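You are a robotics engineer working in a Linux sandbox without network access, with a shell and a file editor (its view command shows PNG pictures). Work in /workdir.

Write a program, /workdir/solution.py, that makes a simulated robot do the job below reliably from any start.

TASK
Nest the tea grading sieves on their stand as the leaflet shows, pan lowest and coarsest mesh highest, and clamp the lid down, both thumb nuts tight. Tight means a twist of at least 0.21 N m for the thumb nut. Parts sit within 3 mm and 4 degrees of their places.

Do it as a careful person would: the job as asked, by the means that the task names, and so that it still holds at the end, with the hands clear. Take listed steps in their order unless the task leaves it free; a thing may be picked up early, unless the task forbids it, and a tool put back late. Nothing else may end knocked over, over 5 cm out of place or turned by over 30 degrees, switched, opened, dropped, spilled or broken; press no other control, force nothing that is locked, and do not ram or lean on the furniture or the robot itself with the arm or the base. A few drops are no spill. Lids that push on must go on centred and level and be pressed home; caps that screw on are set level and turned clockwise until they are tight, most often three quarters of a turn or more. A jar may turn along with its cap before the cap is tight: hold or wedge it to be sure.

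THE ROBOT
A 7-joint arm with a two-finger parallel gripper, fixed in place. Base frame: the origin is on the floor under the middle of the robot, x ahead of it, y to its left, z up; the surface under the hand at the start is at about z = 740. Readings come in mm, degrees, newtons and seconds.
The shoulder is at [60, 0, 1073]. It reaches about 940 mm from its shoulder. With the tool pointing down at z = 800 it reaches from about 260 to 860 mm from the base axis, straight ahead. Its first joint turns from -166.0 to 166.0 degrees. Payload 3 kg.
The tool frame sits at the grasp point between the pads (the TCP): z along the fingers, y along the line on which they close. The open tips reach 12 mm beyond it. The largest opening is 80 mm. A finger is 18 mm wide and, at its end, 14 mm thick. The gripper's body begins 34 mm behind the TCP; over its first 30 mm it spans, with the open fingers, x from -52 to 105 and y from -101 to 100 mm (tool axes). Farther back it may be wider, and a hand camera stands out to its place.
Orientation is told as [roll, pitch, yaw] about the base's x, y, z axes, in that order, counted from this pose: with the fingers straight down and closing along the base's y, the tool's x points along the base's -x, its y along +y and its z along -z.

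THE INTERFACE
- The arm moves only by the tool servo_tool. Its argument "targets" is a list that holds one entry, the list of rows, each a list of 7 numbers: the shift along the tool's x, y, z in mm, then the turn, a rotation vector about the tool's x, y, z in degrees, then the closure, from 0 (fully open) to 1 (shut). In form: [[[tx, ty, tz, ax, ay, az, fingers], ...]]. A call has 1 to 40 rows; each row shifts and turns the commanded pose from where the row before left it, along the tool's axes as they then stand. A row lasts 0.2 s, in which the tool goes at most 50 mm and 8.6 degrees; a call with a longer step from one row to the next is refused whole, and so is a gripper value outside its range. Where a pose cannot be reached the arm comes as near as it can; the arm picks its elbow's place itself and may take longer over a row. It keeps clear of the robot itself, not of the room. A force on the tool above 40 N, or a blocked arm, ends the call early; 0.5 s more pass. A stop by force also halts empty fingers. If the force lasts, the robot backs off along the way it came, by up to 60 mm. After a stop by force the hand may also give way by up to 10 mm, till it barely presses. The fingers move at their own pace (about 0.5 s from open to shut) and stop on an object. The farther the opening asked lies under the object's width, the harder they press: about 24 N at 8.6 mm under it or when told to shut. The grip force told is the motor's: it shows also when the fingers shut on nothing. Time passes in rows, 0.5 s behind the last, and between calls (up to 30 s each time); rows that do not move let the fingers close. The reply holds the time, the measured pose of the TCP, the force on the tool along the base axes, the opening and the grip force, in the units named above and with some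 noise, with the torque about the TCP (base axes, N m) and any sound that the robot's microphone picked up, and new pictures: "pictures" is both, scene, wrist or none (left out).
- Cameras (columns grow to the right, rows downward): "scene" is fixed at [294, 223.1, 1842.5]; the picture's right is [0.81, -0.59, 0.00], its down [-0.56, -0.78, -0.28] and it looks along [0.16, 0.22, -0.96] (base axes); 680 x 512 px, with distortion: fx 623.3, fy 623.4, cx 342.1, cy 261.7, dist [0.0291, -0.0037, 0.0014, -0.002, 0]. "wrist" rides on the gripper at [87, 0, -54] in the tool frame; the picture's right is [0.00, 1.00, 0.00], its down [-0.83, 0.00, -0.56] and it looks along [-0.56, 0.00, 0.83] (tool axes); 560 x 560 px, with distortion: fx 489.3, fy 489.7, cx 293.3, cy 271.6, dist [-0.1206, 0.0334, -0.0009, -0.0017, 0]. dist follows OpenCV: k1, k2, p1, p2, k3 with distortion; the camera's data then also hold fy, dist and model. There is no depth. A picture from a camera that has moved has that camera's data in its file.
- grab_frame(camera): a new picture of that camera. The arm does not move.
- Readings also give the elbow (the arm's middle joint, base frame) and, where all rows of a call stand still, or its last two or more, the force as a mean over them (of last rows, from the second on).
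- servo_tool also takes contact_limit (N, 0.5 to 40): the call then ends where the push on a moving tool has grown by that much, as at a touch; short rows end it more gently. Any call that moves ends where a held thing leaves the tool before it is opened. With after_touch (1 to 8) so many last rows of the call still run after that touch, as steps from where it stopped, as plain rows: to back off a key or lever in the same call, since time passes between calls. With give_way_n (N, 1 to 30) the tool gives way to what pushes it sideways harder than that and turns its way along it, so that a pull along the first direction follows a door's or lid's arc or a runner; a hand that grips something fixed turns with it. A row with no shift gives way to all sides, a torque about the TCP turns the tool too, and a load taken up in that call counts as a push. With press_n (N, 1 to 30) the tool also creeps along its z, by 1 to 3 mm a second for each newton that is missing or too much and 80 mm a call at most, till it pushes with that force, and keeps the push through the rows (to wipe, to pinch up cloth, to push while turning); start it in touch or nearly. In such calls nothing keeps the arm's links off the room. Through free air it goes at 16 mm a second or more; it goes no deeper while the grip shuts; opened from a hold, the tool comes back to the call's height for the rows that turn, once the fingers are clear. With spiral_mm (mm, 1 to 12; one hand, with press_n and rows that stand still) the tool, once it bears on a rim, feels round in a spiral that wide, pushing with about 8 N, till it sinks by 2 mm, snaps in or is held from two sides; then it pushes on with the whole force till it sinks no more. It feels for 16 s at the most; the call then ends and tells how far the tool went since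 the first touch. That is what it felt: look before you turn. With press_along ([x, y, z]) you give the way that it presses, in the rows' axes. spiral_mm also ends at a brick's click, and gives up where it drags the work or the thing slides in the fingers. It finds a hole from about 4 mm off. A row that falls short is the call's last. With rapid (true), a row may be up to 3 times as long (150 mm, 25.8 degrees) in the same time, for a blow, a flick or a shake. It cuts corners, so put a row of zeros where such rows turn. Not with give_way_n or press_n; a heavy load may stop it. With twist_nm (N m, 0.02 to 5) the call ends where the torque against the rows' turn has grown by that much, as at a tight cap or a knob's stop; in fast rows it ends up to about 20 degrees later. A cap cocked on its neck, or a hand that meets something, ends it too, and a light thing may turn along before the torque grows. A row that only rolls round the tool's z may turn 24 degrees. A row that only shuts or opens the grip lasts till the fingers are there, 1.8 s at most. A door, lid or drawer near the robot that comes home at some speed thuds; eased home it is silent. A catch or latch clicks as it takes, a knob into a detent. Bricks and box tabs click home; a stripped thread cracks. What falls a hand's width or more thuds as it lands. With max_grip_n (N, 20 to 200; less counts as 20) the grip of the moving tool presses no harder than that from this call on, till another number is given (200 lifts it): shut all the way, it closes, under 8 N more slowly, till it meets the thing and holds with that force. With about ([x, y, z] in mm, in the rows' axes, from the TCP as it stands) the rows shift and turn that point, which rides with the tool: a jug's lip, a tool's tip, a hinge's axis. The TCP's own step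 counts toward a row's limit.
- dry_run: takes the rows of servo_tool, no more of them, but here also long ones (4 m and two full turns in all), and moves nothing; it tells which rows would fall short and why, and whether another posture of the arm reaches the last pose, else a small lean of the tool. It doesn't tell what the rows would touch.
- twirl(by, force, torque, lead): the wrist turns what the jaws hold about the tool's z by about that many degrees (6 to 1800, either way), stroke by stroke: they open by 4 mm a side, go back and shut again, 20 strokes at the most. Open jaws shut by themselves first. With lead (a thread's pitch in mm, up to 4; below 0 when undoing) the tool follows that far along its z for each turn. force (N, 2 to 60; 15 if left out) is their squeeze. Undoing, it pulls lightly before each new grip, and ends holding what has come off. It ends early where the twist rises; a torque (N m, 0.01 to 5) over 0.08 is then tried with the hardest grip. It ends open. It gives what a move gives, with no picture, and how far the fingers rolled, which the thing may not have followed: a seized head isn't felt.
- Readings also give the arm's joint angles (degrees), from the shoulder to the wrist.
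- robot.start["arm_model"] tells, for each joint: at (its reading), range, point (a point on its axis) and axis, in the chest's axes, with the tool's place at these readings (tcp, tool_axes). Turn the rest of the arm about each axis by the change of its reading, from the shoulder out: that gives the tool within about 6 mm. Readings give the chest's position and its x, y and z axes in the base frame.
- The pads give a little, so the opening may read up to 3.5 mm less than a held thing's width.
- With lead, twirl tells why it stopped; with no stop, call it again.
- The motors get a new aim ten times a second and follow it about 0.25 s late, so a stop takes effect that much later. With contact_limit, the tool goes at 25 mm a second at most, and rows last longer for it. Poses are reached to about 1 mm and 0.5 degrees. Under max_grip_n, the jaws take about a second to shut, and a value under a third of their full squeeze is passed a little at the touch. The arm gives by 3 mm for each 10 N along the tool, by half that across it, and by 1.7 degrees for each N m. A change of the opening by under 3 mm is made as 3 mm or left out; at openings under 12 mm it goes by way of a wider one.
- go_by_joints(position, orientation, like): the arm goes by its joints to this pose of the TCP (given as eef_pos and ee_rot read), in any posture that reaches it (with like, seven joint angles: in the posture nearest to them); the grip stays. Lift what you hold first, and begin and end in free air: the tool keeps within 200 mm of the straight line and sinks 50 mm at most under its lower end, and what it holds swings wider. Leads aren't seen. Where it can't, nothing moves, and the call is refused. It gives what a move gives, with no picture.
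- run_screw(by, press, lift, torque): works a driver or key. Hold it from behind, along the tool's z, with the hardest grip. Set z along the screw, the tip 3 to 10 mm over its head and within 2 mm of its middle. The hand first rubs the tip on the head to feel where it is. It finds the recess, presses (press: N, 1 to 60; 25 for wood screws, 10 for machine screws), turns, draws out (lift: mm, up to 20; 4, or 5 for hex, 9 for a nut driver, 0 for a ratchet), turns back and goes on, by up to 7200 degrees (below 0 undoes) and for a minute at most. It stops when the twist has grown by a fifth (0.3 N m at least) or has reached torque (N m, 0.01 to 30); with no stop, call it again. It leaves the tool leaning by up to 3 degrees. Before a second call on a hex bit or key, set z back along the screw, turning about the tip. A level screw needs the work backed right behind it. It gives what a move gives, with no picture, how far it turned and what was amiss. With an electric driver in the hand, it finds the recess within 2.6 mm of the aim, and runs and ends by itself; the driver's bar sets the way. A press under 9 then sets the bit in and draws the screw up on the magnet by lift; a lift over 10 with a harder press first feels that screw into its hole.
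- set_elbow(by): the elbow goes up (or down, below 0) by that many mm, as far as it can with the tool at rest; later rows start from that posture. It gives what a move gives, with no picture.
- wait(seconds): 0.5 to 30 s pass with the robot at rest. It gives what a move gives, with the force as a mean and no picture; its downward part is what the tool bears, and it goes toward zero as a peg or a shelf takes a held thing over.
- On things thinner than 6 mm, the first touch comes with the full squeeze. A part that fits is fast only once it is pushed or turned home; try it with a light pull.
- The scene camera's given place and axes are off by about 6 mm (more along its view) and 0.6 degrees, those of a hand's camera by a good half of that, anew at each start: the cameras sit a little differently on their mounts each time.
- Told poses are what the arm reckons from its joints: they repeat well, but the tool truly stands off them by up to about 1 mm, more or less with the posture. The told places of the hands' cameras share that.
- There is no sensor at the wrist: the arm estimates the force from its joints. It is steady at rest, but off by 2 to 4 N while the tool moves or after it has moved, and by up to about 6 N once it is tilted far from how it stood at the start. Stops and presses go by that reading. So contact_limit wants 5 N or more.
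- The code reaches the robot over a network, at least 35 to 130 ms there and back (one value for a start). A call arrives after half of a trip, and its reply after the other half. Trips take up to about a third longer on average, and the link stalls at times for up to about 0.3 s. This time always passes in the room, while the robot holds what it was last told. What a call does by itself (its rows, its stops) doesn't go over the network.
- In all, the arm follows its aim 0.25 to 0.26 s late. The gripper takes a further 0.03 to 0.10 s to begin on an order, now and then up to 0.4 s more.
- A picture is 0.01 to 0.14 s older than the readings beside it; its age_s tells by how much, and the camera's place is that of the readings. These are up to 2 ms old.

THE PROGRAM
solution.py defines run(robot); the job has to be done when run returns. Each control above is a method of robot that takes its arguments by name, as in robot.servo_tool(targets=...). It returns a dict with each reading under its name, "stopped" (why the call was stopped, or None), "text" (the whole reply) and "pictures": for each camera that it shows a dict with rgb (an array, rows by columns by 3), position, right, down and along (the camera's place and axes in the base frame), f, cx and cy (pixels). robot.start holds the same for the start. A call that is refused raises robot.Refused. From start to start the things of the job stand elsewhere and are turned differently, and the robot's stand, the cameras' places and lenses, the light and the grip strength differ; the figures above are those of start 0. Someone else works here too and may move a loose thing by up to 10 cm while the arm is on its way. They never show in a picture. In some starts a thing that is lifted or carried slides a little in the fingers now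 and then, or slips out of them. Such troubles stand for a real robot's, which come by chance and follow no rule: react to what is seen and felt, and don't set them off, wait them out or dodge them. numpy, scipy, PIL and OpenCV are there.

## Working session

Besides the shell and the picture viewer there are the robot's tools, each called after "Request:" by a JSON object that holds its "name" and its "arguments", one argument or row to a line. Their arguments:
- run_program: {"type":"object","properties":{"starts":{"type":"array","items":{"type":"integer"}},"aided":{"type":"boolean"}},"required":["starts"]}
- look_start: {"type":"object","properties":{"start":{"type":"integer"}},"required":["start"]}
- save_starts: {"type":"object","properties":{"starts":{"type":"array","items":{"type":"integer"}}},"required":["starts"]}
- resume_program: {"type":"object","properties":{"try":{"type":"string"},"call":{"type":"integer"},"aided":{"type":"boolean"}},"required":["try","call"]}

Start 0 reads:
time: 0.0
eef_pos: [64.6, 545.3, 1038.2]
ee_rot: [-0.1, 0.0, -0.1]
wrist_force: [0.0, 0.0, 0.0]
moment: [0.0, 0.0, 0.0]
width: 80.0
finger_force: 0.0
joint angles: [88.7, 1.6, 0.8, 121.6, 0.0, 56.9, 89.6]
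elbow: [61.2, 90.9, 1387.1]
chest position: [-0.1, -0.1, 1073.0]
chest axes: [[1.0, 0.0004, 0.0], [-0.0004, 1.0, 0.0], [0.0, 0.0, 1.0]]
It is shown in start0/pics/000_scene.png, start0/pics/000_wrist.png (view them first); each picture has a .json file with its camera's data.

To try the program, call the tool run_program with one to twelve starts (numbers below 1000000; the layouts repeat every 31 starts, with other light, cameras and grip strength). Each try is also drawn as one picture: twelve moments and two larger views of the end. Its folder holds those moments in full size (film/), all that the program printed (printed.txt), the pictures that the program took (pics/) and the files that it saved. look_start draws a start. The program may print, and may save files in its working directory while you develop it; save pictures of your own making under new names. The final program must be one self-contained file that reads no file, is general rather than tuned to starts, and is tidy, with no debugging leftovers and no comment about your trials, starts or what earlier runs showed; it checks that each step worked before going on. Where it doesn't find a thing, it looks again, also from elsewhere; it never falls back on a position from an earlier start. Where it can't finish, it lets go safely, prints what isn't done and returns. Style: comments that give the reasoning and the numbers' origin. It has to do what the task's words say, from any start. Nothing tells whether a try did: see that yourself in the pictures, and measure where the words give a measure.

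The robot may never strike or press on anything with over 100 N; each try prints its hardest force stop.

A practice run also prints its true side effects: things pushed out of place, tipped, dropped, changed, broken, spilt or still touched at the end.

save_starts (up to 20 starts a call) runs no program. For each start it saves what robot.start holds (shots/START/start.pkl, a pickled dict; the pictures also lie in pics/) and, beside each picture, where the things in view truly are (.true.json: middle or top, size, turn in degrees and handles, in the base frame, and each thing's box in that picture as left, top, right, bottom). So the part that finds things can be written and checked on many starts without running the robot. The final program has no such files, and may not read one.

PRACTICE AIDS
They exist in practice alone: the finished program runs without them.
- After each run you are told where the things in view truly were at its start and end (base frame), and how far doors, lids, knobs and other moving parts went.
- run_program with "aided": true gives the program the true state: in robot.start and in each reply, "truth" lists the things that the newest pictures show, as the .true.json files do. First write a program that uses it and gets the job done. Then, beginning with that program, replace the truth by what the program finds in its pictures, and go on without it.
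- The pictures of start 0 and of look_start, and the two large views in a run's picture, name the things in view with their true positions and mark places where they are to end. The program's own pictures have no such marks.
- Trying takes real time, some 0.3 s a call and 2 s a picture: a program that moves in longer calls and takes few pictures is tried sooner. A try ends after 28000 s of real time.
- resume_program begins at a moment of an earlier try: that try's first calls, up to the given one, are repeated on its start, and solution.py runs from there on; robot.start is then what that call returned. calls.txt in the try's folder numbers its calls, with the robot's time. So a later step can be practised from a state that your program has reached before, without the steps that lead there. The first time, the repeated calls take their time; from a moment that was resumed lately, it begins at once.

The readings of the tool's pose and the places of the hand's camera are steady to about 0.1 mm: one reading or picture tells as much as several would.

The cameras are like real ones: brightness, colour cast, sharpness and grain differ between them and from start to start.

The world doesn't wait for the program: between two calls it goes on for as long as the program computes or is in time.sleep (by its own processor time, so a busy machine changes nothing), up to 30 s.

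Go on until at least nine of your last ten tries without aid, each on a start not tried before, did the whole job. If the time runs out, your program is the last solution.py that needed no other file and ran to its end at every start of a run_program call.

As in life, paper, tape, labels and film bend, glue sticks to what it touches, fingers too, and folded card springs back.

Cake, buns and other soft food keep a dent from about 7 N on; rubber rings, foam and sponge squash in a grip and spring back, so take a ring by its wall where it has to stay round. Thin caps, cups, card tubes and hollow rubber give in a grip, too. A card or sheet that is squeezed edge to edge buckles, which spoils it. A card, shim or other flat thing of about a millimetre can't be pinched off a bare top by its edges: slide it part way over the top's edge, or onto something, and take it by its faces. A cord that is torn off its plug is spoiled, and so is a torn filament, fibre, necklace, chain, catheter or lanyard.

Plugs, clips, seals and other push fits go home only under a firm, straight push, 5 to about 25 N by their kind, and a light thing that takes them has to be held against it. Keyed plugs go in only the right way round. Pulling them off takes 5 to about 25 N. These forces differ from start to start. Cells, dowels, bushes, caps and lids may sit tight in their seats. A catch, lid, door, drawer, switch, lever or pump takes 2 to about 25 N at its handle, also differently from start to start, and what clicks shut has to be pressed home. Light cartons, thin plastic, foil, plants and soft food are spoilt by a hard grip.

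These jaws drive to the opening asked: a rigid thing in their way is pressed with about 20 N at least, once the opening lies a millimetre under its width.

```bash
cd /workdir; ls -laR . | head -50; cat start0/pics/*.json; nproc; free -g; python3 -c "import cv2, numpy, scipy; print(cv2.__version__, numpy.__version__, scipy.__version__)"
```

```text
.:
total 16
drwxr-xr-x  4 agent agent 4096 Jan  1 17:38 .
drwxr-xr-x 22 root  root  4096 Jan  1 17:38 ..
drwxr-xr-x  2 agent agent 4096 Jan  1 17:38 pics
drwxr-xr-x  3 agent agent 4096 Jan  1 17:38 start0

./pics:
total 8
drwxr-xr-x 2 agent agent 4096 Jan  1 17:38 .
drwxr-xr-x 4 agent agent 4096 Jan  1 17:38 ..

./start0:
total 12
drwxr-xr-x 3 agent agent 4096 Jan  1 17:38 .
drwxr-xr-x 4 agent agent 4096 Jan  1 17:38 ..
drwxr-xr-x 2 agent agent 4096 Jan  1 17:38 pics

./start0/pics:
total 884
drwxr-xr-x 2 agent agent   4096 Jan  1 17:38 .
drwxr-xr-x 3 agent agent   4096 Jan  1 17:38 ..
-rw-r--r-- 1 agent agent    274 Jan  1  1970 000_scene.json
-rw-r--r-- 1 agent agent 499804 Jan  1  1970 000_scene.png
-rw-r--r-- 1 agent agent    275 Jan  1  1970 000_wrist.json
-rw-r--r-- 1 agent agent 383734 Jan  1  1970 000_wrist.png
{"position": [294.0, 223.1, 1842.5], "right": [0.8101, -0.5863, 0.0], "down": [-0.5635, -0.7786, -0.2761], "along": [0.1619, 0.2237, -0.9611], "f": 623.3, "cx": 342.1, "cy": 261.7, "fy": 623.4, "dist": [0.0291, -0.0037, 0.0014, -0.002, 0], "model": "radial", "age_s": 0.099}{"position": [-22.6, 545.0, 1091.9], "right": [0.0022, 1.0, -0.0014], "down": [0.8267, -0.0011, 0.5627], "along": [0.5627, -0.0025, -0.8267], "f": 489.3, "cx": 293.3, "cy": 271.6, "fy": 489.7, "dist": [-0.1206, 0.0334, -0.0009, -0.0017, 0], "model": "radial", "age_s": 0.027}2
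               total        used        free      shared  buff/cache   available
Mem:               3           0           3           0           0           3
Swap:              0           0           0
4.12.0 2.3.5 1.16.1
```

View /workdir/start0/pics/000_scene.png

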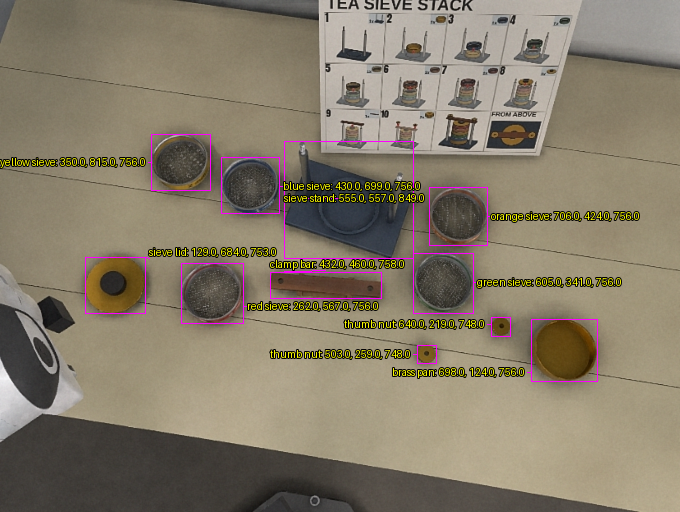

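View /workdir/start0/pics/000_wrist.png

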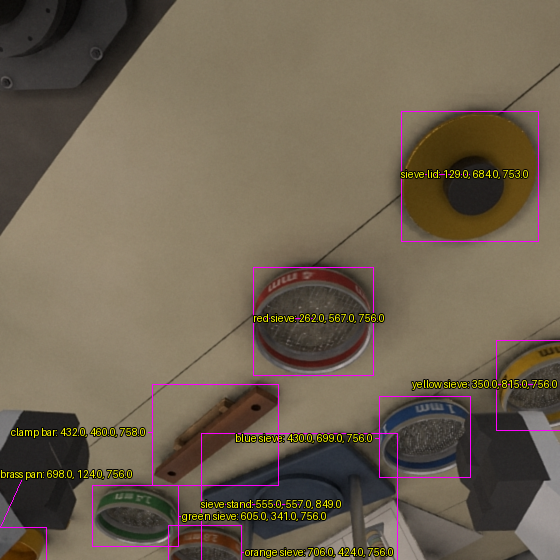

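Request:
{"name": "save_starts", "arguments": {
  "starts": [0,1,2,3,4,5,6,7,8,9,10,11,12,13,14,15,16,17,18,19]
}}

```text
shots/0: start.pkl, pics/000_scene.true.json, pics/000_wrist.true.json
shots/1: start.pkl, pics/000_scene.true.json, pics/000_wrist.true.json
shots/2: start.pkl, pics/000_scene.true.json, pics/000_wrist.true.json
shots/3: start.pkl, pics/000_scene.true.json, pics/000_wrist.true.json
shots/4: start.pkl, pics/000_scene.true.json, pics/000_wrist.true.json
shots/5: start.pkl, pics/000_scene.true.json, pics/000_wrist.true.json
shots/6: start.pkl, pics/000_scene.true.json, pics/000_wrist.true.json
shots/7: start.pkl, pics/000_scene.true.json, pics/000_wrist.true.json
shots/8: start.pkl, pics/000_scene.true.json, pics/000_wrist.true.json
shots/9: start.pkl, pics/000_scene.true.json, pics/000_wrist.true.json
shots/10: start.pkl, pics/000_scene.true.json, pics/000_wrist.true.json
shots/11: start.pkl, pics/000_scene.true.json, pics/000_wrist.true.json
shots/12: start.pkl, pics/000_scene.true.json, pics/000_wrist.true.json
shots/13: start.pkl, pics/000_scene.true.json, pics/000_wrist.true.json
shots/14: start.pkl, pics/000_scene.true.json, pics/000_wrist.true.json
shots/15: start.pkl, pics/000_scene.true.json, pics/000_wrist.true.json
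shots/16: start.pkl, pics/000_scene.true.json, pics/000_wrist.true.json
shots/17: start.pkl, pics/000_scene.true.json, pics/000_wrist.true.json
shots/18: start.pkl, pics/000_scene.true.json, pics/000_wrist.true.json
shots/19: start.pkl, pics/000_scene.true.json, pics/000_wrist.true.json
```

Request:
{"name": "look_start", "arguments": {
  "start": 1
}}

```text
time: 0.0
eef_pos: [475.4, 97.6, 1035.3]
ee_rot: [0.0, -0.1, 0.1]
wrist_force: [0.0, 0.0, 0.0]
moment: [0.0, 0.0, 0.0]
width: 80.0
finger_force: 0.1
joint angles: [13.2, -18.4, 0.0, 144.1, 0.0, 54.3, 13.1]
elbow: [38.9, -5.1, 1399.1]
chest position: [0.0, -0.2, 1073.0]
chest axes: [[1.0, 0.0, 0.0], [0.0, 1.0, 0.0], [0.0, 0.0, 1.0]]
pictures: runs/002_start1/pics/000_scene.png, runs/002_start1/pics/000_wrist.png
```

Request:
{"name": "save_starts", "arguments": {
  "starts": [20,21,22,23,24,25,26,27,28,29,30,31,32,33,34,35,36,37,38,39]
}}

```text
shots/20: start.pkl, pics/000_scene.true.json, pics/000_wrist.true.json
shots/21: start.pkl, pics/000_scene.true.json, pics/000_wrist.true.json
shots/22: start.pkl, pics/000_scene.true.json, pics/000_wrist.true.json
shots/23: start.pkl, pics/000_scene.true.json, pics/000_wrist.true.json
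shots/24: start.pkl, pics/000_scene.true.json, pics/000_wrist.true.json
shots/25: start.pkl, pics/000_scene.true.json, pics/000_wrist.true.json
shots/26: start.pkl, pics/000_scene.true.json, pics/000_wrist.true.json
shots/27: start.pkl, pics/000_scene.true.json, pics/000_wrist.true.json
shots/28: start.pkl, pics/000_scene.true.json, pics/000_wrist.true.json
shots/29: start.pkl, pics/000_scene.true.json, pics/000_wrist.true.json
shots/30: start.pkl, pics/000_scene.true.json, pics/000_wrist.true.json
shots/31: start.pkl, pics/000_scene.true.json, pics/000_wrist.true.json
shots/32: start.pkl, pics/000_scene.true.json, pics/000_wrist.true.json
shots/33: start.pkl, pics/000_scene.true.json, pics/000_wrist.true.json
shots/34: start.pkl, pics/000_scene.true.json, pics/000_wrist.true.json
shots/35: start.pkl, pics/000_scene.true.json, pics/000_wrist.true.json
shots/36: start.pkl, pics/000_scene.true.json, pics/000_wrist.true.json
shots/37: start.pkl, pics/000_scene.true.json, pics/000_wrist.true.json
shots/38: start.pkl, pics/000_scene.true.json, pics/000_wrist.true.json
shots/39: start.pkl, pics/000_scene.true.json, pics/000_wrist.true.json
```

```bash
cd /workdir; cat shots/0/pics/000_scene.true.json; echo; python3 -c "
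import pickle
s=pickle.load(open('shots/0/start.pkl','rb'))
for k,v in s.items():
    if k=='pictures':
        for c,p in v.items(): print(c,{a:(b if a!='rgb' else b.shape) for a,b in p.items()})
    else: print(k,v)
"; ls shots/0/pics
```

```text
{"time_s": 0.0, "things": [{"name": "sieve stand", "centre": [555.0, 557.0, 849.0], "size": [210.0, 136.0, 219.0], "yaw": -55.0, "tilt": 0, "foot_top_z": [740.0, 959.0], "box": [284, 141, 413, 258]}, {"name": "brass pan", "centre": [698.0, 124.0, 756.0], "size": [104.0, 104.0, 32.0], "yaw": -1.0, "tilt": 0, "foot_top_z": [740.0, 772.0], "box": [531, 319, 597, 381]}, {"name": "blue sieve", "centre": [430.0, 699.0, 756.0], "size": [104.0, 104.0, 32.0], "yaw": -45.0, "tilt": 0, "foot_top_z": [740.0, 772.0], "box": [221, 157, 279, 213]}, {"name": "green sieve", "centre": [605.0, 341.0, 756.0], "size": [104.0, 104.0, 32.0], "yaw": 38.0, "tilt": 0, "foot_top_z": [740.0, 772.0], "box": [413, 253, 473, 313]}, {"name": "yellow sieve", "centre": [350.0, 815.0, 756.0], "size": [104.0, 104.0, 32.0], "yaw": -129.0, "tilt": 0, "foot_top_z": [740.0, 772.0], "box": [151, 134, 210, 190]}, {"name": "orange sieve", "centre": [706.0, 424.0, 756.0], "size": [104.0, 104.0, 32.0], "yaw": -42.0, "tilt": 0, "foot_top_z": [740.0, 772.0], "box": [429, 187, 487, 245]}, {"name": "red sieve", "centre": [262.0, 567.0, 756.0], "size": [104.0, 104.0, 32.0], "yaw": 159.0, "tilt": 0, "foot_top_z": [740.0, 772.0], "box": [181, 263, 243, 323]}, {"name": "sieve lid", "centre": [129.0, 684.0, 753.0], "size": [104.0, 104.0, 27.0], "yaw": -35.0, "tilt": 0, "foot_top_z": [740.0, 767.0], "box": [85, 257, 145, 313]}, {"name": "clamp bar", "centre": [432.0, 460.0, 758.0], "size": [196.0, 28.0, 10.0], "yaw": -41.0, "tilt": 0, "foot_top_z": [753.0, 763.0], "box": [270, 272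, 381, 298]}, {"name": "thumb nut", "centre": [640.0, 219.0, 748.0], "size": [32.0, 32.0, 17.0], "yaw": -59.0, "tilt": 0, "foot_top_z": [740.0, 757.0], "box": [491, 317, 510, 336]}, {"name": "thumb nut", "centre": [503.0, 259.0, 748.0], "size": [32.0, 32.0, 17.0], "yaw": 97.0, "tilt": 0, "foot_top_z": [740.0, 757.0], "box": [417, 345, 436, 363]}]}
stopped None
text time: 0.0
eef_pos: [64.6, 545.3, 1038.2]
ee_rot: [-0.1, 0.0, -0.1]
wrist_force: [0.0, 0.0, 0.0]
moment: [0.0, 0.0, 0.0]
width: 80.0
finger_force: 0.0
joint angles: [88.7, 1.6, 0.8, 121.6, 0.0, 56.9, 89.6]
elbow: [61.2, 90.9, 1387.1]
chest position: [-0.1, -0.1, 1073.0]
chest axes: [[1.0, 0.0004, 0.0], [-0.0004, 1.0, 0.0], [0.0, 0.0, 1.0]]
time 0.0
eef_pos [64.6, 545.3, 1038.2]
ee_rot [-0.1, 0.0, -0.1]
wrist_force [0.0, 0.0, 0.0]
moment [0.0, 0.0, 0.0]
width 80.0
finger_force 0.0
joint angles [88.7, 1.6, 0.8, 121.6, 0.0, 56.9, 89.6]
elbow [61.2, 90.9, 1387.1]
chest position [-0.1, -0.1, 1073.0]
chest axes [[1.0, 0.0004, 0.0], [-0.0004, 1.0, 0.0], [0.0, 0.0, 1.0]]
scene {'position': array([ 294. ,  223.1, 1842.5]), 'right': array([ 0.8101, -0.5863,  0.    ]), 'down': array([-0.5635, -0.7786, -0.2761]), 'along': array([ 0.1619,  0.2237, -0.9611]), 'f': 623.3, 'cx': 342.1, 'cy': 261.7, 'fy': 623.4, 'dist': array([ 0.0291, -0.0037,  0.0014, -0.002 ,  0.    ]), 'model': 'radial', 'age_s': 0.099, 'rgb': (512, 680, 3)}
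wrist {'position': array([ -22.6,  545. , 1091.9]), 'right': array([ 0.0022,  1.    , -0.0014]), 'down': array([ 0.8267, -0.0011,  0.5627]), 'along': array([ 0.5627, -0.0025, -0.8267]), 'f': 489.3, 'cx': 293.3, 'cy': 271.6, 'fy': 489.7, 'dist': array([-0.1206,  0.0334, -0.0009, -0.0017,  0.    ]), 'model': 'radial', 'age_s': 0.027, 'rgb': (560, 560, 3)}
arm_model {'at': [88.72, 1.56, 0.78, 121.65, 0.01, 56.87, 89.59], 'range': [[-164.0, 164.0], [-99.0, 99.0], [-164.0, 164.0], [6.0, 174.0], [-164.0, 164.0], [-33.0, 179.0], [-209.0, 119.0]], 'point': [[60.0, 0.0, 0.0], [60.0, 0.0, 0.0], [60.2, 8.6, 315.9], [60.9, 91.1, 313.6], [64.0, 457.5, 172.3], [64.0, 457.5, 172.3], [64.8, 545.4, 65.2]], 'axis': [[0.0, 0.0, 1.0], [-0.9998, 0.0223, 0.0], [0.0006, 0.0273, 0.9996], [-1.0, 0.0087, 0.0004], [0.0071, 0.8366, -0.5477], [-1.0, 0.0088, 0.0005], [-0.0005, -0.0014, -1.0]], 'slides': [False, False, False, False, False, False, False], 'tcp': [64.7, 545.3, -34.8], 'tool_axes': [[-1.0, 0.0016, 0.0005], [0.0016, 1.0, -0.0014], [-0.0005, -0.0014, -1.0]]}
000_scene.json
000_scene.png
000_scene.true.json
000_wrist.json
000_wrist.png
000_wrist.true.json
```

View /workdir/runs/002_start1/pics/000_scene.png

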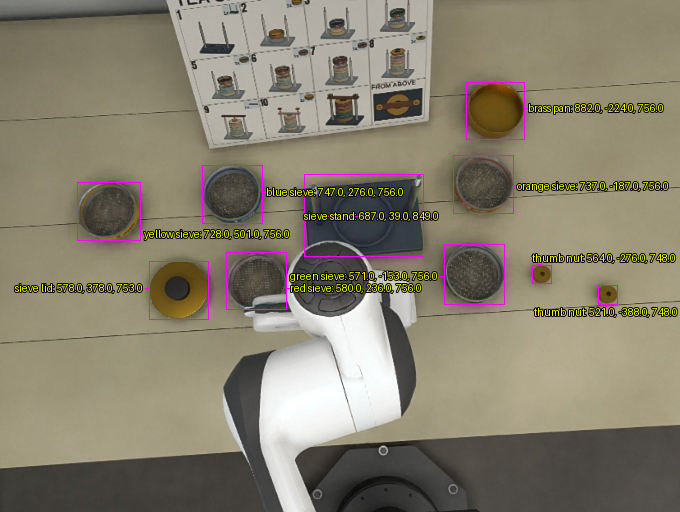

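View /workdir/runs/002_start1/pics/000_wrist.png

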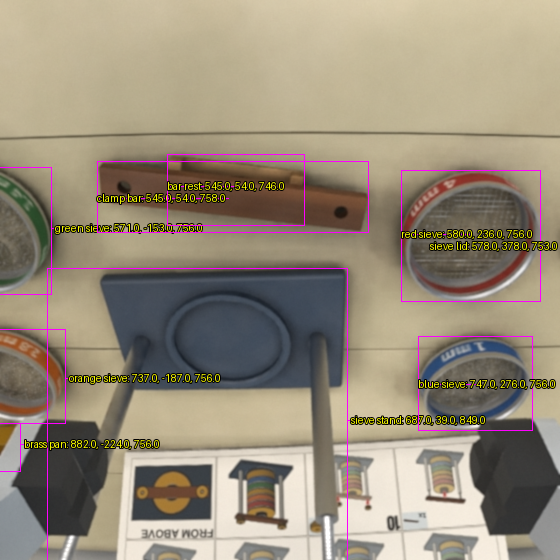

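```bash
cd /workdir; cat > summary.py <<'E'
import json,pickle,numpy as np
for s in range(40):
    st=pickle.load(open(f'shots/{s}/start.pkl','rb'))
    d={}
    for c in('scene','wrist'):
        for t in json.load(open(f'shots/{s}/pics/000_{c}.true.json'))['things']:
            d[(t['name'],tuple(t['centre']))]=t
    print('START',s,st['eef_pos'],st['ee_rot'],st['pictures']['scene']['position'],st['pictures']['scene']['f'],st['pictures']['wrist']['f'],st['pictures']['scene']['rgb'].shape,st['pictures']['wrist']['rgb'].shape)
    print('   '+'; '.join(f"{t['name']} {[int(x) for x in t['centre']]} r={np.hypot(*t['centre'][:2]):.0f} {[int(x) for x in t['size']]} y{t['yaw']:.0f}" for t in sorted(d.values(),key=lambda t:t['name'])))
E
python3 summary.py | head -64
```

```text
START 0 [64.6, 545.3, 1038.2] [-0.1, 0.0, -0.1] [ 294.   223.1 1842.5] 623.3 489.3 (512, 680, 3) (560, 560, 3)
   blue sieve [430, 699, 756] r=821 [104, 104, 32] y-45; brass pan [698, 124, 756] r=709 [104, 104, 32] y-1; clamp bar [432, 460, 758] r=631 [196, 28, 10] y-41; green sieve [605, 341, 756] r=694 [104, 104, 32] y38; orange sieve [706, 424, 756] r=824 [104, 104, 32] y-42; red sieve [262, 567, 756] r=625 [104, 104, 32] y159; sieve lid [129, 684, 753] r=696 [104, 104, 27] y-35; sieve stand [555, 557, 849] r=786 [210, 136, 219] y-55; thumb nut [640, 219, 748] r=676 [32, 32, 17] y-59; thumb nut [503, 259, 748] r=566 [32, 32, 17] y97; yellow sieve [350, 815, 756] r=887 [104, 104, 32] y-129
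START 1 [475.4, 97.6, 1035.3] [0.0, -0.1, 0.1] [ 373.    87.4 1861.6] 620.8 489.3 (512, 680, 3) (560, 560, 3)
   bar rest [545, 54, 746] r=548 [100, 40, 13] y-98; blue sieve [747, 276, 756] r=796 [104, 104, 32] y-110; brass pan [882, -224, 756] r=910 [104, 104, 32] y-106; clamp bar [545, 54, 758] r=548 [196, 28, 10] y-98; green sieve [571, -153, 756] r=591 [104, 104, 32] y-88; orange sieve [737, -187, 756] r=760 [104, 104, 32] y-72; red sieve [580, 236, 756] r=626 [104, 104, 32] y-90; sieve lid [578, 378, 753] r=691 [104, 104, 27] y-160; sieve stand [687, 39, 849] r=688 [210, 136, 219] y-88; thumb nut [521, -388, 748] r=650 [32, 32, 17] y171; thumb nut [564, -276, 748] r=628 [32, 32, 17] y27; yellow sieve [728, 501, 756] r=884 [104, 104, 32] y173
START 2 [432.8, -218.9, 1034.6] [0.0, 0.0, 0.0] [ 215.3 -293.6 1789.3] 634.5 489.3 (512, 680, 3) (560, 560, 3)
   bar rest [480, -352, 746] r=595 [100, 40, 13] y-138; blue sieve [765, -376, 756] r=852 [104, 104, 32] y132; brass pan [421, -663, 756] r=785 [104, 104, 32] y50; clamp bar [480, -352, 758] r=595 [196, 28, 10] y-138; green sieve [413, -230, 756] r=473 [104, 104, 32] y-25; orange sieve [210, -606, 756] r=641 [104, 104, 32] y86; red sieve [660, -248, 756] r=705 [104, 104, 32] y-132; sieve lid [592, -62, 753] r=595 [104, 104, 27] y-101; sieve stand [571, -452, 849] r=728 [210, 136, 219] y-126; thumb nut [362, -389, 748] r=531 [32, 32, 17] y169; thumb nut [383, -461, 748] r=599 [32, 32, 17] y44; yellow sieve [775, -143, 756] r=788 [104, 104, 32] y63
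START 3 [133.3, 518.3, 1039.4] [0.0, 0.0, 0.0] [ 394.5  210.9 1864.5] 689.4 489.3 (512, 680, 3) (560, 560, 3)
   bar rest [384, 441, 746] r=585 [100, 40, 13] y-52; blue sieve [341, 700, 756] r=779 [104, 104, 32] y-42; brass pan [773, 370, 756] r=857 [104, 104, 32] y-59; clamp bar [384, 441, 758] r=585 [196, 28, 10] y-52; green sieve [343, 300, 756] r=456 [104, 104, 32] y-160; orange sieve [578, 358, 756] r=680 [104, 104, 32] y-34; red sieve [263, 602, 756] r=657 [104, 104, 32] y-45; sieve lid [109, 633, 753] r=642 [104, 104, 27] y147; sieve stand [455, 538, 849] r=705 [210, 136, 219] y-49; thumb nut [676, 275, 748] r=730 [32, 32, 17] y43; thumb nut [531, 228, 748] r=578 [32, 32, 17] y104; yellow sieve [156, 801, 756] r=816 [104, 104, 32] y-86
START 4 [521.8, 62.5, 1015.1] [0.0, 0.0, 0.0] [ 165.1 -320.1 1797.3] 559.6 489.3 (512, 680, 3) (560, 560, 3)
   blue sieve [755, -313, 756] r=817 [104, 104, 32] y-129; brass pan [343, -644, 756] r=730 [104, 104, 32] y79; clamp bar [459, -335, 758] r=568 [196, 28, 10] y-144; green sieve [281, -477, 756] r=554 [104, 104, 32] y61; orange sieve [491, -591, 756] r=768 [104, 104, 32] y-135; red sieve [597, -177, 756] r=623 [104, 104, 32] y-147; sieve lid [677, -1, 753] r=677 [104, 104, 27] y148; sieve stand [566, -424, 849] r=707 [210, 136, 219] y-135; thumb nut [153, -492, 748] r=515 [32, 32, 17] y142; thumb nut [360, -288, 748] r=461 [32, 32, 17] y-144; yellow sieve [841, -135, 756] r=852 [104, 104, 32] y66
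START 5 [449.7, -61.5, 1008.4] [0.0, 0.0, 0.0] [ 446.8  265.  1833.7] 497.4 489.3 (512, 680, 3) (560, 560, 3)
   bar rest [579, -17, 746] r=579 [100, 40, 13] y-98; blue sieve [709, 217, 756] r=741 [104, 104, 32] y-93; brass pan [866, -329, 756] r=926 [104, 104, 32] y80; clamp bar [579, -17, 758] r=579 [196, 28, 10] y-98; green sieve [461, -230, 756] r=515 [104, 104, 32] y164; orange sieve [594, -444, 756] r=742 [104, 104, 32] y95; red sieve [531, 199, 756] r=567 [104, 104, 32] y-129; sieve lid [524, 373, 753] r=643 [104, 104, 27] y-74; sieve stand [717, -16, 849] r=717 [210, 136, 219] y-104; thumb nut [469, -33, 748] r=470 [32, 32, 17] y-28; thumb nut [648, -344, 748] r=734 [32, 32, 17] y-21; yellow sieve [749, 394, 756] r=846 [104, 104, 32] y64
START 6 [423.5, 28.9, 1012.4] [0.0, 0.0, 0.0] [ 234.3   98.5 1895.9] 651.6 489.3 (512, 680, 3) (560, 560, 3)
   bar rest [471, 83, 746] r=478 [100, 40, 13] y-94; blue sieve [640, 280, 756] r=699 [104, 104, 32] y11; brass pan [763, -316, 756] r=826 [104, 104, 32] y77; clamp bar [471, 83, 758] r=478 [196, 28, 10] y-94; green sieve [296, -79, 756] r=306 [104, 104, 32] y18; orange sieve [580, -158, 756] r=601 [104, 104, 32] y-101; red sieve [435, 262, 756] r=508 [104, 104, 32] y179; sieve lid [519, 481, 753] r=708 [104, 104, 27] y-77; sieve stand [588, 52, 849] r=590 [210, 136, 219] y-87; thumb nut [523, -285, 748] r=596 [32, 32, 17] y-69; thumb nut [447, -115, 748] r=462 [32, 32, 17] y-155; yellow sieve [814, 428, 756] r=920 [104, 104, 32] y-61
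START 7 [511.2, -0.5, 1101.2] [0.0, -0.1, 0.0] [ 351.9 -111.6 1899.3] 623.2 489.3 (512, 680, 3) (560, 560, 3)
   bar rest [458, -229, 746] r=512 [100, 40, 13] y-115; blue sieve [735, -238, 756] r=773 [104, 104, 32] y-141; brass pan [214, -662, 756] r=696 [104, 104, 32] y-73; clamp bar [458, -229, 758] r=512 [196, 28, 10] y-115; green sieve [243, -434, 756] r=497 [104, 104, 32] y-75; orange sieve [443, -514, 756] r=679 [104, 104, 32] y-148; red sieve [588, -109, 756] r=598 [104, 104, 32] y-149; sieve lid [684, 77, 753] r=688 [104, 104, 27] y138; sieve stand [571, -360, 849] r=675 [210, 136, 219] y-146; thumb nut [387, -361, 748] r=529 [32, 32, 17] y168; thumb nut [301, -580, 748] r=653 [32, 32, 17] y-34; yellow sieve [880, -122, 756] r=888 [104, 104, 32] y34
START 8 [354.8, 331.2, 1071.7] [-0.1, 0.1, -0.1] [ 359.2  210.8 1791.3] 573.2 489.3 (512, 680, 3) (560, 560, 3)
   bar rest [486, 336, 746] r=591 [100, 40, 13] y-57; blue sieve [494, 648, 756] r=815 [104, 104, 32] y-48; brass pan [711, 100, 756] r=718 [104, 104, 32] y111; clamp bar [486, 336, 758] r=591 [196, 28, 10] y-57; green sieve [676, 277, 756] r=731 [104, 104, 32] y-46; orange sieve [774, 397, 756] r=870 [104, 104, 32] y-37; red sieve [381, 561, 756] r=678 [104, 104, 32] y-48; sieve lid [206, 496, 753] r=537 [104, 104, 27] y-150; sieve stand [576, 459, 849] r=737 [210, 136, 219] y-45; thumb nut [528, 193, 748] r=562 [32, 32, 17] y-14; thumb nut [838, 199, 748] r=861 [32, 32, 17] y-76; yellow sieve [301, 687, 756] r=750 [104, 104, 32] y161
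START 9 [430.1, -212.8, 1037.9] [-0.1, 0.1, 0.2] [ 322.6   63.9 1868.3] 692.6 489.3 (512, 680, 3) (560, 560, 3)
   bar rest [528, 103, 746] r=538 [100, 40, 13] y-101; blue sieve [698, 290, 756] r=756 [104, 104, 32] y-90; brass pan [701, -235, 756] r=739 [104, 104, 32] y-90; clamp bar [528, 103, 758] r=538 [196, 28, 10] y-101; green sieve [497, -97, 756] r=506 [104, 104, 32] y-64; orange sieve [699, -81, 756] r=704 [104, 104, 32] y-85; red sieve [572, 315, 756] r=653 [104, 104, 32] y-94; sieve lid [436, 393, 753] r=587 [104, 104, 27] y176; sieve stand [659, 113, 849] r=669 [210, 136, 219] y-90; thumb nut [575, -258, 748] r=630 [32, 32, 17] y31; thumb nut [769, -352, 748] r=846 [32, 32, 17] y-101; yellow sieve [788, 448, 756] r=906 [104, 104, 32] y-136
START 10 [484.8, 9.4, 999.6] [0.0, 0.0, 0.0] [ 338.2  227.1 1821.4] 533.3 489.3 (512, 680, 3) (560, 560, 3)
   blue sieve [326, 327, 756] r=462 [104, 104, 32] y40; brass pan [638, 18, 756] r=638 [104, 104, 32] y-144; clamp bar [457, 385, 758] r=598 [196, 28, 10] y-31; green sieve [511, 200, 756] r=549 [104, 104, 32] y42; orange sieve [720, 404, 756] r=826 [104, 104, 32] y-47; red sieve [328, 524, 756] r=618 [104, 104, 32] y-31; sieve lid [179, 593, 753] r=619 [104, 104, 27] y143; sieve stand [560, 492, 849] r=745 [210, 136, 219] y-44; thumb nut [605, 318, 748] r=683 [32, 32, 17] y-145; thumb nut [777, 162, 748] r=794 [32, 32, 17] y142; yellow sieve [427, 642, 756] r=771 [104, 104, 32] y-110
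START 11 [223.8, -313.2, 1080.0] [0.0, 0.0, 0.0] [ 469.  -711.4 1684. ] 532.3 489.3 (512, 680, 3) (560, 560, 3)
   bar rest [482, -171, 746] r=511 [100, 40, 13] y-87; blue sieve [639, 75, 756] r=643 [104, 104, 32] y179; brass pan [704, -510, 756] r=869 [104, 104, 32] y-98; clamp bar [482, -171, 758] r=511 [196, 28, 10] y-87; green sieve [364, -440, 756] r=571 [104, 104, 32] y113; orange sieve [600, -347, 756] r=693 [104, 104, 32] y-78; red sieve [436, 38, 756] r=438 [104, 104, 32] y-3; sieve lid [514, 230, 753] r=563 [104, 104, 27] y-124; sieve stand [621, -140, 849] r=637 [210, 136, 219] y-80; thumb nut [386, -111, 748] r=402 [32, 32, 17] y80; thumb nut [568, -490, 748] r=750 [32, 32, 17] y49; yellow sieve [835, 161, 756] r=850 [104, 104, 32] y-144
START 12 [527.3, -80.3, 1051.7] [-0.1, 0.1, 0.2] [ 157.9  348.9 1842.5] 547.3 489.3 (512, 680, 3) (560, 560, 3)
   bar rest [618, 212, 746] r=653 [100, 40, 13] y-38; blue sieve [507, 494, 756] r=708 [104, 104, 32] y-82; brass pan [946, 82, 756] r=950 [104, 104, 32] y80; clamp bar [618, 212, 758] r=653 [196, 28, 10] y-38; green sieve [744, 95, 756] r=750 [104, 104, 32] y-132; orange sieve [842, 201, 756] r=866 [104, 104, 32] y-69; red sieve [345, 213, 756] r=405 [104, 104, 32] y171; sieve lid [276, 521, 753] r=590 [104, 104, 27] y119; sieve stand [678, 361, 849] r=768 [210, 136, 219] y150; thumb nut [525, 93, 748] r=533 [32, 32, 17] y15; thumb nut [662, 18, 748] r=662 [32, 32, 17] y-37; yellow sieve [525, 711, 756] r=884 [104, 104, 32] y-144
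START 13 [489.5, -47.5, 1002.2] [0.0, -0.1, 0.2] [ 226.2 -179.  1842.3] 682.7 489.3 (512, 680, 3) (560, 560, 3)
   bar rest [494, -116, 746] r=507 [100, 40, 13] y-108; blue sieve [690, 122, 756] r=701 [104, 104, 32] y9; brass pan [728, -460, 756] r=861 [104, 104, 32] y-78; clamp bar [494, -116, 758] r=507 [196, 28, 10] y-108; green sieve [560, -332, 756] r=651 [104, 104, 32] y-78; orange sieve [717, -311, 756] r=782 [104, 104, 32] y-86; red sieve [549, 139, 756] r=566 [104, 104, 32] y-103; sieve lid [399, 161, 753] r=430 [104, 104, 27] y17; sieve stand [654, -103, 849] r=662 [210, 136, 219] y-102; thumb nut [384, -193, 748] r=430 [32, 32, 17] y-19; thumb nut [599, -583, 748] r=836 [32, 32, 17] y-20; yellow sieve [832, 263, 756] r=873 [104, 104, 32] y-177
START 14 [415.7, -55.9, 1048.3] [0.0, 0.0, 0.0] [ 246.9  382.3 1855.5] 556.0 489.3 (512, 680, 3) (560, 560, 3)
   bar rest [555, 104, 746] r=565 [100, 40, 13] y-83; blue sieve [617, 307, 756] r=689 [104, 104, 32] y-90; brass pan [736, -344, 756] r=812 [104, 104, 32] y92; clamp bar [555, 104, 758] r=565 [196, 28, 10] y-83; green sieve [561, -89, 756] r=568 [104, 104, 32] y-82; orange sieve [693, -106, 756] r=701 [104, 104, 32] y-89; red sieve [407, 199, 756] r=453 [104, 104, 32] y70; sieve lid [382, 384, 753] r=542 [104, 104, 27] y16; sieve stand [683, 105, 849] r=691 [210, 136, 219] y-82; thumb nut [413, 93, 748] r=423 [32, 32, 17] y89; thumb nut [646, -233, 748] r=687 [32, 32, 17] y160; yellow sieve [716, 454, 756] r=848 [104, 104, 32] y87
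START 15 [265.7, 423.8, 1031.1] [0.0, 0.0, 0.0] [ 261.4  219.4 1902.6] 648.0 489.3 (512, 680, 3) (560, 560, 3)
   bar rest [490, 212, 746] r=534 [100, 40, 13] y-101; blue sieve [648, 342, 756] r=733 [104, 104, 32] y-85; brass pan [639, -228, 756] r=678 [104, 104, 32] y-112; clamp bar [490, 212, 758] r=534 [196, 28, 10] y-101; green sieve [347, 89, 756] r=358 [104, 104, 32] y38; orange sieve [548, -88, 756] r=555 [104, 104, 32] y-90; red sieve [287, 250, 756] r=381 [104, 104, 32] y-10; sieve lid [473, 506, 753] r=693 [104, 104, 27] y-78; sieve stand [621, 156, 849] r=640 [210, 136, 219] y-91; thumb nut [415, -22, 748] r=416 [32, 32, 17] y-94; thumb nut [473, -229, 748] r=526 [32, 32, 17] y111; yellow sieve [693, 485, 756] r=846 [104, 104, 32] y106
START 16 [205.4, 342.0, 1059.3] [0.1, 0.0, -0.2] [ 545.9  142.1 1878.9] 592.8 489.3 (512, 680, 3) (560, 560, 3)
   blue sieve [513, 519, 756] r=730 [104, 104, 32] y-38; brass pan [938, 147, 756] r=949 [104, 104, 32] y76; clamp bar [585, 303, 758] r=659 [196, 28, 10] y-45; green sieve [770, 197, 756] r=795 [104, 104, 32] y-50; orange sieve [740, -59, 756] r=742 [104, 104, 32] y-62; red sieve [400, 317, 756] r=510 [104, 104, 32] y-99; sieve lid [324, 542, 753] r=631 [104, 104, 27] y173; sieve stand [662, 383, 849] r=765 [210, 136, 219] y-47; thumb nut [795, 42, 748] r=796 [32, 32, 17] y28; thumb nut [652, 131, 748] r=665 [32, 32, 17] y-162; yellow sieve [502, 746, 756] r=899 [104, 104, 32] y-163
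START 17 [381.1, 300.5, 1027.7] [0.1, 0.0, 0.0] [ 450.7  139.7 1860.8] 570.9 489.3 (512, 680, 3) (560, 560, 3)
   bar rest [427, 332, 746] r=541 [100, 40, 13] y-61; blue sieve [415, 648, 756] r=769 [104, 104, 32] y32; brass pan [697, 43, 756] r=698 [104, 104, 32] y-125; clamp bar [427, 332, 758] r=541 [196, 28, 10] y-61; green sieve [587, 229, 756] r=630 [104, 104, 32] y-130; orange sieve [725, 350, 756] r=805 [104, 104, 32] y-12; red sieve [206, 484, 756] r=526 [104, 104, 32] y143; sieve lid [152, 685, 753] r=702 [104, 104, 27] y-94; sieve stand [530, 460, 849] r=702 [210, 136, 219] y-45; thumb nut [687, 473, 748] r=834 [32, 32, 17] y-168; thumb nut [583, 103, 748] r=592 [32, 32, 17] y47; yellow sieve [298, 796, 756] r=850 [104, 104, 32] y92
START 18 [396.9, -17.2, 1063.1] [0.0, 0.0, 0.0] [ 308.4  220.4 1908.4] 510.6 489.3 (512, 680, 3) (560, 560, 3)
   blue sieve [467, 506, 756] r=689 [104, 104, 32] y125; brass pan [894, 199, 756] r=916 [104, 104, 32] y-115; clamp bar [448, 312, 758] r=546 [196, 28, 10] y-39; green sieve [674, 144, 756] r=689 [104, 104, 32] y-138; orange sieve [778, 289, 756] r=830 [104, 104, 32] y-45; red sieve [335, 264, 756] r=427 [104, 104, 32] y8; sieve lid [246, 567, 753] r=618 [104, 104, 27] y-150; sieve stand [608, 383, 849] r=719 [210, 136, 219] y-47; thumb nut [440, 109, 748] r=453 [32, 32, 17] y-42; thumb nut [776, 85, 748] r=781 [32, 32, 17] y-132; yellow sieve [456, 716, 756] r=849 [104, 104, 32] y-39
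START 19 [334.9, 448.9, 1067.4] [0.0, 0.0, 0.1] [ 297.3  -95.1 1886.3] 636.2 489.3 (512, 680, 3) (560, 560, 3)
   blue sieve [635, 386, 756] r=743 [104, 104, 32] y-176; brass pan [749, -212, 756] r=778 [104, 104, 32] y-95; clamp bar [446, 108, 758] r=459 [196, 28, 10] y-102; green sieve [337, 47, 756] r=340 [104, 104, 32] y85; orange sieve [563, -87, 756] r=570 [104, 104, 32] y-65; red sieve [417, 330, 756] r=532 [104, 104, 32] y95; sieve lid [439, 558, 753] r=710 [104, 104, 27] y54; sieve stand [602, 144, 849] r=619 [210, 136, 219] y-86; thumb nut [348, -100, 748] r=362 [32, 32, 17] y75; thumb nut [651, -267, 748] r=704 [32, 32, 17] y26; yellow sieve [646, 564, 756] r=858 [104, 104, 32] y128
START 20 [204.6, 318.5, 1070.6] [0.1, 0.0, 0.0] [ 244.4  241.7 1937.8] 692.6 489.3 (512, 680, 3) (560, 560, 3)
   bar rest [427, 410, 746] r=592 [100, 40, 13] y-60; blue sieve [375, 618, 756] r=723 [104, 104, 32] y-15; brass pan [874, 310, 756] r=927 [104, 104, 32] y122; clamp bar [427, 410, 758] r=592 [196, 28, 10] y-60; green sieve [579, 256, 756] r=633 [104, 104, 32] y-40; orange sieve [719, 353, 756] r=801 [104, 104, 32] y-41; red sieve [267, 370, 756] r=456 [104, 104, 32] y135; sieve lid [174, 662, 753] r=684 [104, 104, 27] y-89; sieve stand [576, 493, 849] r=758 [210, 136, 219] y-45; thumb nut [707, 139, 748] r=721 [32, 32, 17] y172; thumb nut [520, 165, 748] r=546 [32, 32, 17] y100; yellow sieve [339, 816, 756] r=884 [104, 104, 32] y-143
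START 21 [419.3, 244.6, 1057.3] [0.0, -0.1, 0.0] [ 266.2 -251.7 1841.2] 603.6 489.3 (512, 680, 3) (560, 560, 3)
   bar rest [473, -28, 746] r=474 [100, 40, 13] y-86; blue sieve [663, 147, 756] r=679 [104, 104, 32] y30; brass pan [801, -347, 756] r=873 [104, 104, 32] y88; clamp bar [473, -28, 758] r=474 [196, 28, 10] y-86; green sieve [463, -370, 756] r=593 [104, 104, 32] y-70; orange sieve [624, -270, 756] r=680 [104, 104, 32] y-56; red sieve [456, 176, 756] r=489 [104, 104, 32] y121; sieve lid [444, 329, 753] r=553 [104, 104, 27] y174; sieve stand [607, -56, 849] r=610 [210, 136, 219] y-86; thumb nut [343, -91, 748] r=355 [32, 32, 17] y71; thumb nut [656, -399, 748] r=768 [32, 32, 17] y-136; yellow sieve [741, 364, 756] r=826 [104, 104, 32] y109
START 22 [285.9, 411.8, 995.3] [0.0, 0.0, -0.1] [ 325.4   84.2 1905.2] 651.6 489.3 (512, 680, 3) (560, 560, 3)
   bar rest [415, 387, 746] r=567 [100, 40, 13] y-40; blue sieve [437, 671, 756] r=801 [104, 104, 32] y44; brass pan [852, 200, 756] r=875 [104, 104, 32] y20; clamp bar [415, 387, 758] r=567 [196, 28, 10] y-40; green sieve [612, 265, 756] r=667 [104, 104, 32] y-29; orange sieve [736, 349, 756] r=815 [104, 104, 32] y141; red sieve [265, 368, 756] r=453 [104, 104, 32] y172; sieve lid [162, 653, 753] r=673 [104, 104, 27] y-28; sieve stand [545, 474, 849] r=722 [210, 136, 219] y-40; thumb nut [458, 155, 748] r=484 [32, 32, 17] y-121; thumb nut [582, 148, 748] r=601 [32, 32, 17] y-97; yellow sieve [306, 781, 756] r=839 [104, 104, 32] y33
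START 23 [443.1, 164.7, 991.8] [0.0, 0.0, 0.0] [ 479.2  370.1 1863.5] 543.7 489.3 (512, 680, 3) (560, 560, 3)
   bar rest [598, 45, 746] r=600 [100, 40, 13] y-79; blue sieve [741, 246, 756] r=781 [104, 104, 32] y86; brass pan [841, -350, 756] r=911 [104, 104, 32] y121; clamp bar [598, 45, 758] r=600 [196, 28, 10] y-79; green sieve [634, -225, 756] r=673 [104, 104, 32] y-14; orange sieve [826, -163, 756] r=842 [104, 104, 32] y-90; red sieve [559, 245, 756] r=610 [104, 104, 32] y-8; sieve lid [628, 395, 753] r=742 [104, 104, 27] y-64; sieve stand [787, 46, 849] r=788 [210, 136, 219] y-94; thumb nut [674, -102, 748] r=682 [32, 32, 17] y-168; thumb nut [706, -357, 748] r=791 [32, 32, 17] y-54; yellow sieve [797, 410, 756] r=896 [104, 104, 32] y157
START 24 [467.1, 130.8, 1030.8] [0.0, 0.0, 0.0] [ 326.2 -110.6 1922.1] 600.6 489.3 (512, 680, 3) (560, 560, 3)
   blue sieve [693, -279, 756] r=747 [104, 104, 32] y-131; brass pan [296, -683, 756] r=744 [104, 104, 32] y10; clamp bar [449, -262, 758] r=520 [196, 28, 10] y-135; green sieve [313, -436, 756] r=537 [104, 104, 32] y47; orange sieve [395, -552, 756] r=679 [104, 104, 32] y-126; red sieve [436, -115, 756] r=451 [104, 104, 32] y-8; sieve lid [670, 45, 753] r=672 [104, 104, 27] y-172; sieve stand [530, -389, 849] r=657 [210, 136, 219] y-135; thumb nut [270, -521, 748] r=587 [32, 32, 17] y-140; thumb nut [299, -187, 748] r=353 [32, 32, 17] y-158; yellow sieve [854, -219, 756] r=882 [104, 104, 32] y-110
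START 25 [484.1, 30.9, 1020.3] [0.0, 0.0, -0.1] [  60.7  297.1 1856.4] 626.6 489.3 (512, 680, 3) (560, 560, 3)
   bar rest [414, 355, 746] r=545 [100, 40, 13] y-30; blue sieve [393, 600, 756] r=717 [104, 104, 32] y-51; brass pan [833, 194, 756] r=855 [104, 104, 32] y-35; clamp bar [414, 355, 758] r=545 [196, 28, 10] y-30; green sieve [591, 271, 756] r=650 [104, 104, 32] y-44; orange sieve [718, 337, 756] r=793 [104, 104, 32] y-61; red sieve [277, 492, 756] r=565 [104, 104, 32] y-58; sieve lid [171, 615, 753] r=638 [104, 104, 27] y76; sieve stand [535, 480, 849] r=719 [210, 136, 219] y-41; thumb nut [443, 212, 748] r=491 [32, 32, 17] y-38; thumb nut [771, 102, 748] r=778 [32, 32, 17] y8; yellow sieve [240, 795, 756] r=830 [104, 104, 32] y171
START 26 [397.5, -278.0, 1011.1] [0.0, 0.0, 0.0] [ 352.3  313.5 1881.1] 579.1 489.3 (512, 680, 3) (560, 560, 3)
   bar rest [528, 51, 746] r=530 [100, 40, 13] y-100; blue sieve [738, 211, 756] r=768 [104, 104, 32] y-92; brass pan [738, -398, 756] r=838 [104, 104, 32] y-171; clamp bar [528, 51, 758] r=530 [196, 28, 10] y-100; green sieve [375, -204, 756] r=427 [104, 104, 32] y-115; orange sieve [635, -207, 756] r=668 [104, 104, 32] y-102; red sieve [411, 98, 756] r=423 [104, 104, 32] y121; sieve lid [561, 364, 753] r=669 [104, 104, 27] y156; sieve stand [654, -6, 849] r=654 [210, 136, 219] y-93; thumb nut [495, -213, 748] r=539 [32, 32, 17] y-175; thumb nut [561, -363, 748] r=668 [32, 32, 17] y58; yellow sieve [800, 408, 756] r=898 [104, 104, 32] y66
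START 27 [286.9, 470.5, 1079.3] [0.0, 0.0, 0.1] [-315.3  857.6 1459.1] 601.2 489.3 (512, 680, 3) (560, 560, 3)
   bar rest [403, 471, 746] r=620 [100, 40, 13] y-67; blue sieve [392, 733, 756] r=831 [104, 104, 32] y-39; brass pan [846, 399, 756] r=935 [104, 104, 32] y82; clamp bar [403, 471, 758] r=620 [196, 28, 10] y-67; green sieve [575, 350, 756] r=673 [104, 104, 32] y-154; orange sieve [666, 460, 756] r=809 [104, 104, 32] y-38; red sieve [293, 638, 756] r=702 [104, 104, 32] y-61; sieve lid [166, 729, 753] r=748 [104, 104, 27] y-36; sieve stand [510, 573, 849] r=767 [210, 136, 219] y-46; thumb nut [469, 255, 748] r=534 [32, 32, 17] y-147; thumb nut [627, 172, 748] r=650 [32, 32, 17] y-35; yellow sieve [268, 840, 756] r=882 [104, 104, 32] y-16
START 28 [398.5, 100.1, 1079.8] [0.0, 0.0, 0.0] [ 253.7 -638.1 1655.2] 597.9 489.3 (512, 680, 3) (560, 560, 3)
   bar rest [437, -84, 746] r=445 [100, 40, 13] y-117; blue sieve [683, 138, 756] r=697 [104, 104, 32] y-88; brass pan [734, -426, 756] r=849 [104, 104, 32] y-56; clamp bar [437, -84, 758] r=445 [196, 28, 10] y-117; green sieve [504, -246, 756] r=561 [104, 104, 32] y-90; orange sieve [684, -269, 756] r=735 [104, 104, 32] y-82; red sieve [527, 150, 756] r=548 [104, 104, 32] y-86; sieve lid [555, 290, 753] r=626 [104, 104, 27] y-5; sieve stand [629, -52, 849] r=631 [210, 136, 219] y-107; thumb nut [514, -411, 748] r=658 [32, 32, 17] y-72; thumb nut [608, -405, 748] r=731 [32, 32, 17] y-155; yellow sieve [835, 268, 756] r=877 [104, 104, 32] y-122
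START 29 [480.7, -52.5, 1036.2] [0.0, 0.0, -0.1] [ 236.3  953.8 1898.5] 692.6 489.3 (512, 680, 3) (560, 560, 3)
   bar rest [486, 127, 746] r=502 [100, 40, 13] y-85; blue sieve [703, 313, 756] r=770 [104, 104, 32] y-97; brass pan [661, -319, 756] r=734 [104, 104, 32] y115; clamp bar [486, 127, 758] r=502 [196, 28, 10] y-85; green sieve [557, -90, 756] r=564 [104, 104, 32] y-94; orange sieve [727, -121, 756] r=737 [104, 104, 32] y19; red sieve [565, 342, 756] r=660 [104, 104, 32] y-86; sieve lid [395, 330, 753] r=515 [104, 104, 27] y-58; sieve stand [672, 110, 849] r=681 [210, 136, 219] y-93; thumb nut [410, -95, 748] r=421 [32, 32, 17] y16; thumb nut [445, -17, 748] r=445 [32, 32, 17] y-96; yellow sieve [644, 507, 756] r=820 [104, 104, 32] y99
START 30 [328.1, 453.7, 1089.2] [0.0, -0.1, 0.0] [ 128.8  -67.9 1880.8] 672.1 489.3 (512, 680, 3) (560, 560, 3)
   bar rest [485, 216, 746] r=531 [100, 40, 13] y-97; blue sieve [627, 348, 756] r=717 [104, 104, 32] y-83; brass pan [724, -269, 756] r=772 [104, 104, 32] y170; clamp bar [485, 216, 758] r=531 [196, 28, 10] y-97; green sieve [458, -154, 756] r=483 [104, 104, 32] y-65; orange sieve [661, -99, 756] r=668 [104, 104, 32] y-61; red sieve [347, 251, 756] r=428 [104, 104, 32] y-67; sieve lid [456, 486, 753] r=666 [104, 104, 27] y151; sieve stand [637, 149, 849] r=654 [210, 136, 219] y-82; thumb nut [408, 16, 748] r=408 [32, 32, 17] y-88; thumb nut [578, -334, 748] r=668 [32, 32, 17] y-34; yellow sieve [752, 535, 756] r=923 [104, 104, 32] y-75
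START 31 [14.8, 378.3, 1068.0] [0.1, 0.0, -0.1] [ 348.9  216.5 1850. ] 638.3 489.3 (512, 680, 3) (560, 560, 3)
   blue sieve [430, 699, 756] r=821 [104, 104, 32] y-45; brass pan [698, 124, 756] r=709 [104, 104, 32] y-1; clamp bar [432, 460, 758] r=631 [196, 28, 10] y-41; green sieve [605, 341, 756] r=694 [104, 104, 32] y38; orange sieve [706, 424, 756] r=824 [104, 104, 32] y-42; red sieve [262, 567, 756] r=625 [104, 104, 32] y159; sieve lid [130, 684, 753] r=696 [104, 104, 27] y-35; sieve stand [555, 557, 849] r=786 [210, 136, 219] y-55; thumb nut [640, 219, 748] r=676 [32, 32, 17] y-59; thumb nut [503, 258, 748] r=565 [32, 32, 17] y97; yellow sieve [351, 815, 756] r=887 [104, 104, 32] y-129
```

```bash
cd /workdir; mkdir -p v; python3 -c "
from PIL import Image
for k in range(0,32,6):
    im=Image.new('RGB',(680*3,512*2))
    for i in range(6):
        im.paste(Image.open(f'shots/{k+i}/pics/000_scene.png'),(680*(i%3),512*(i//3)))
    im.save(f'v/sheet{k}.png')
"
```

```text
(no output)
```

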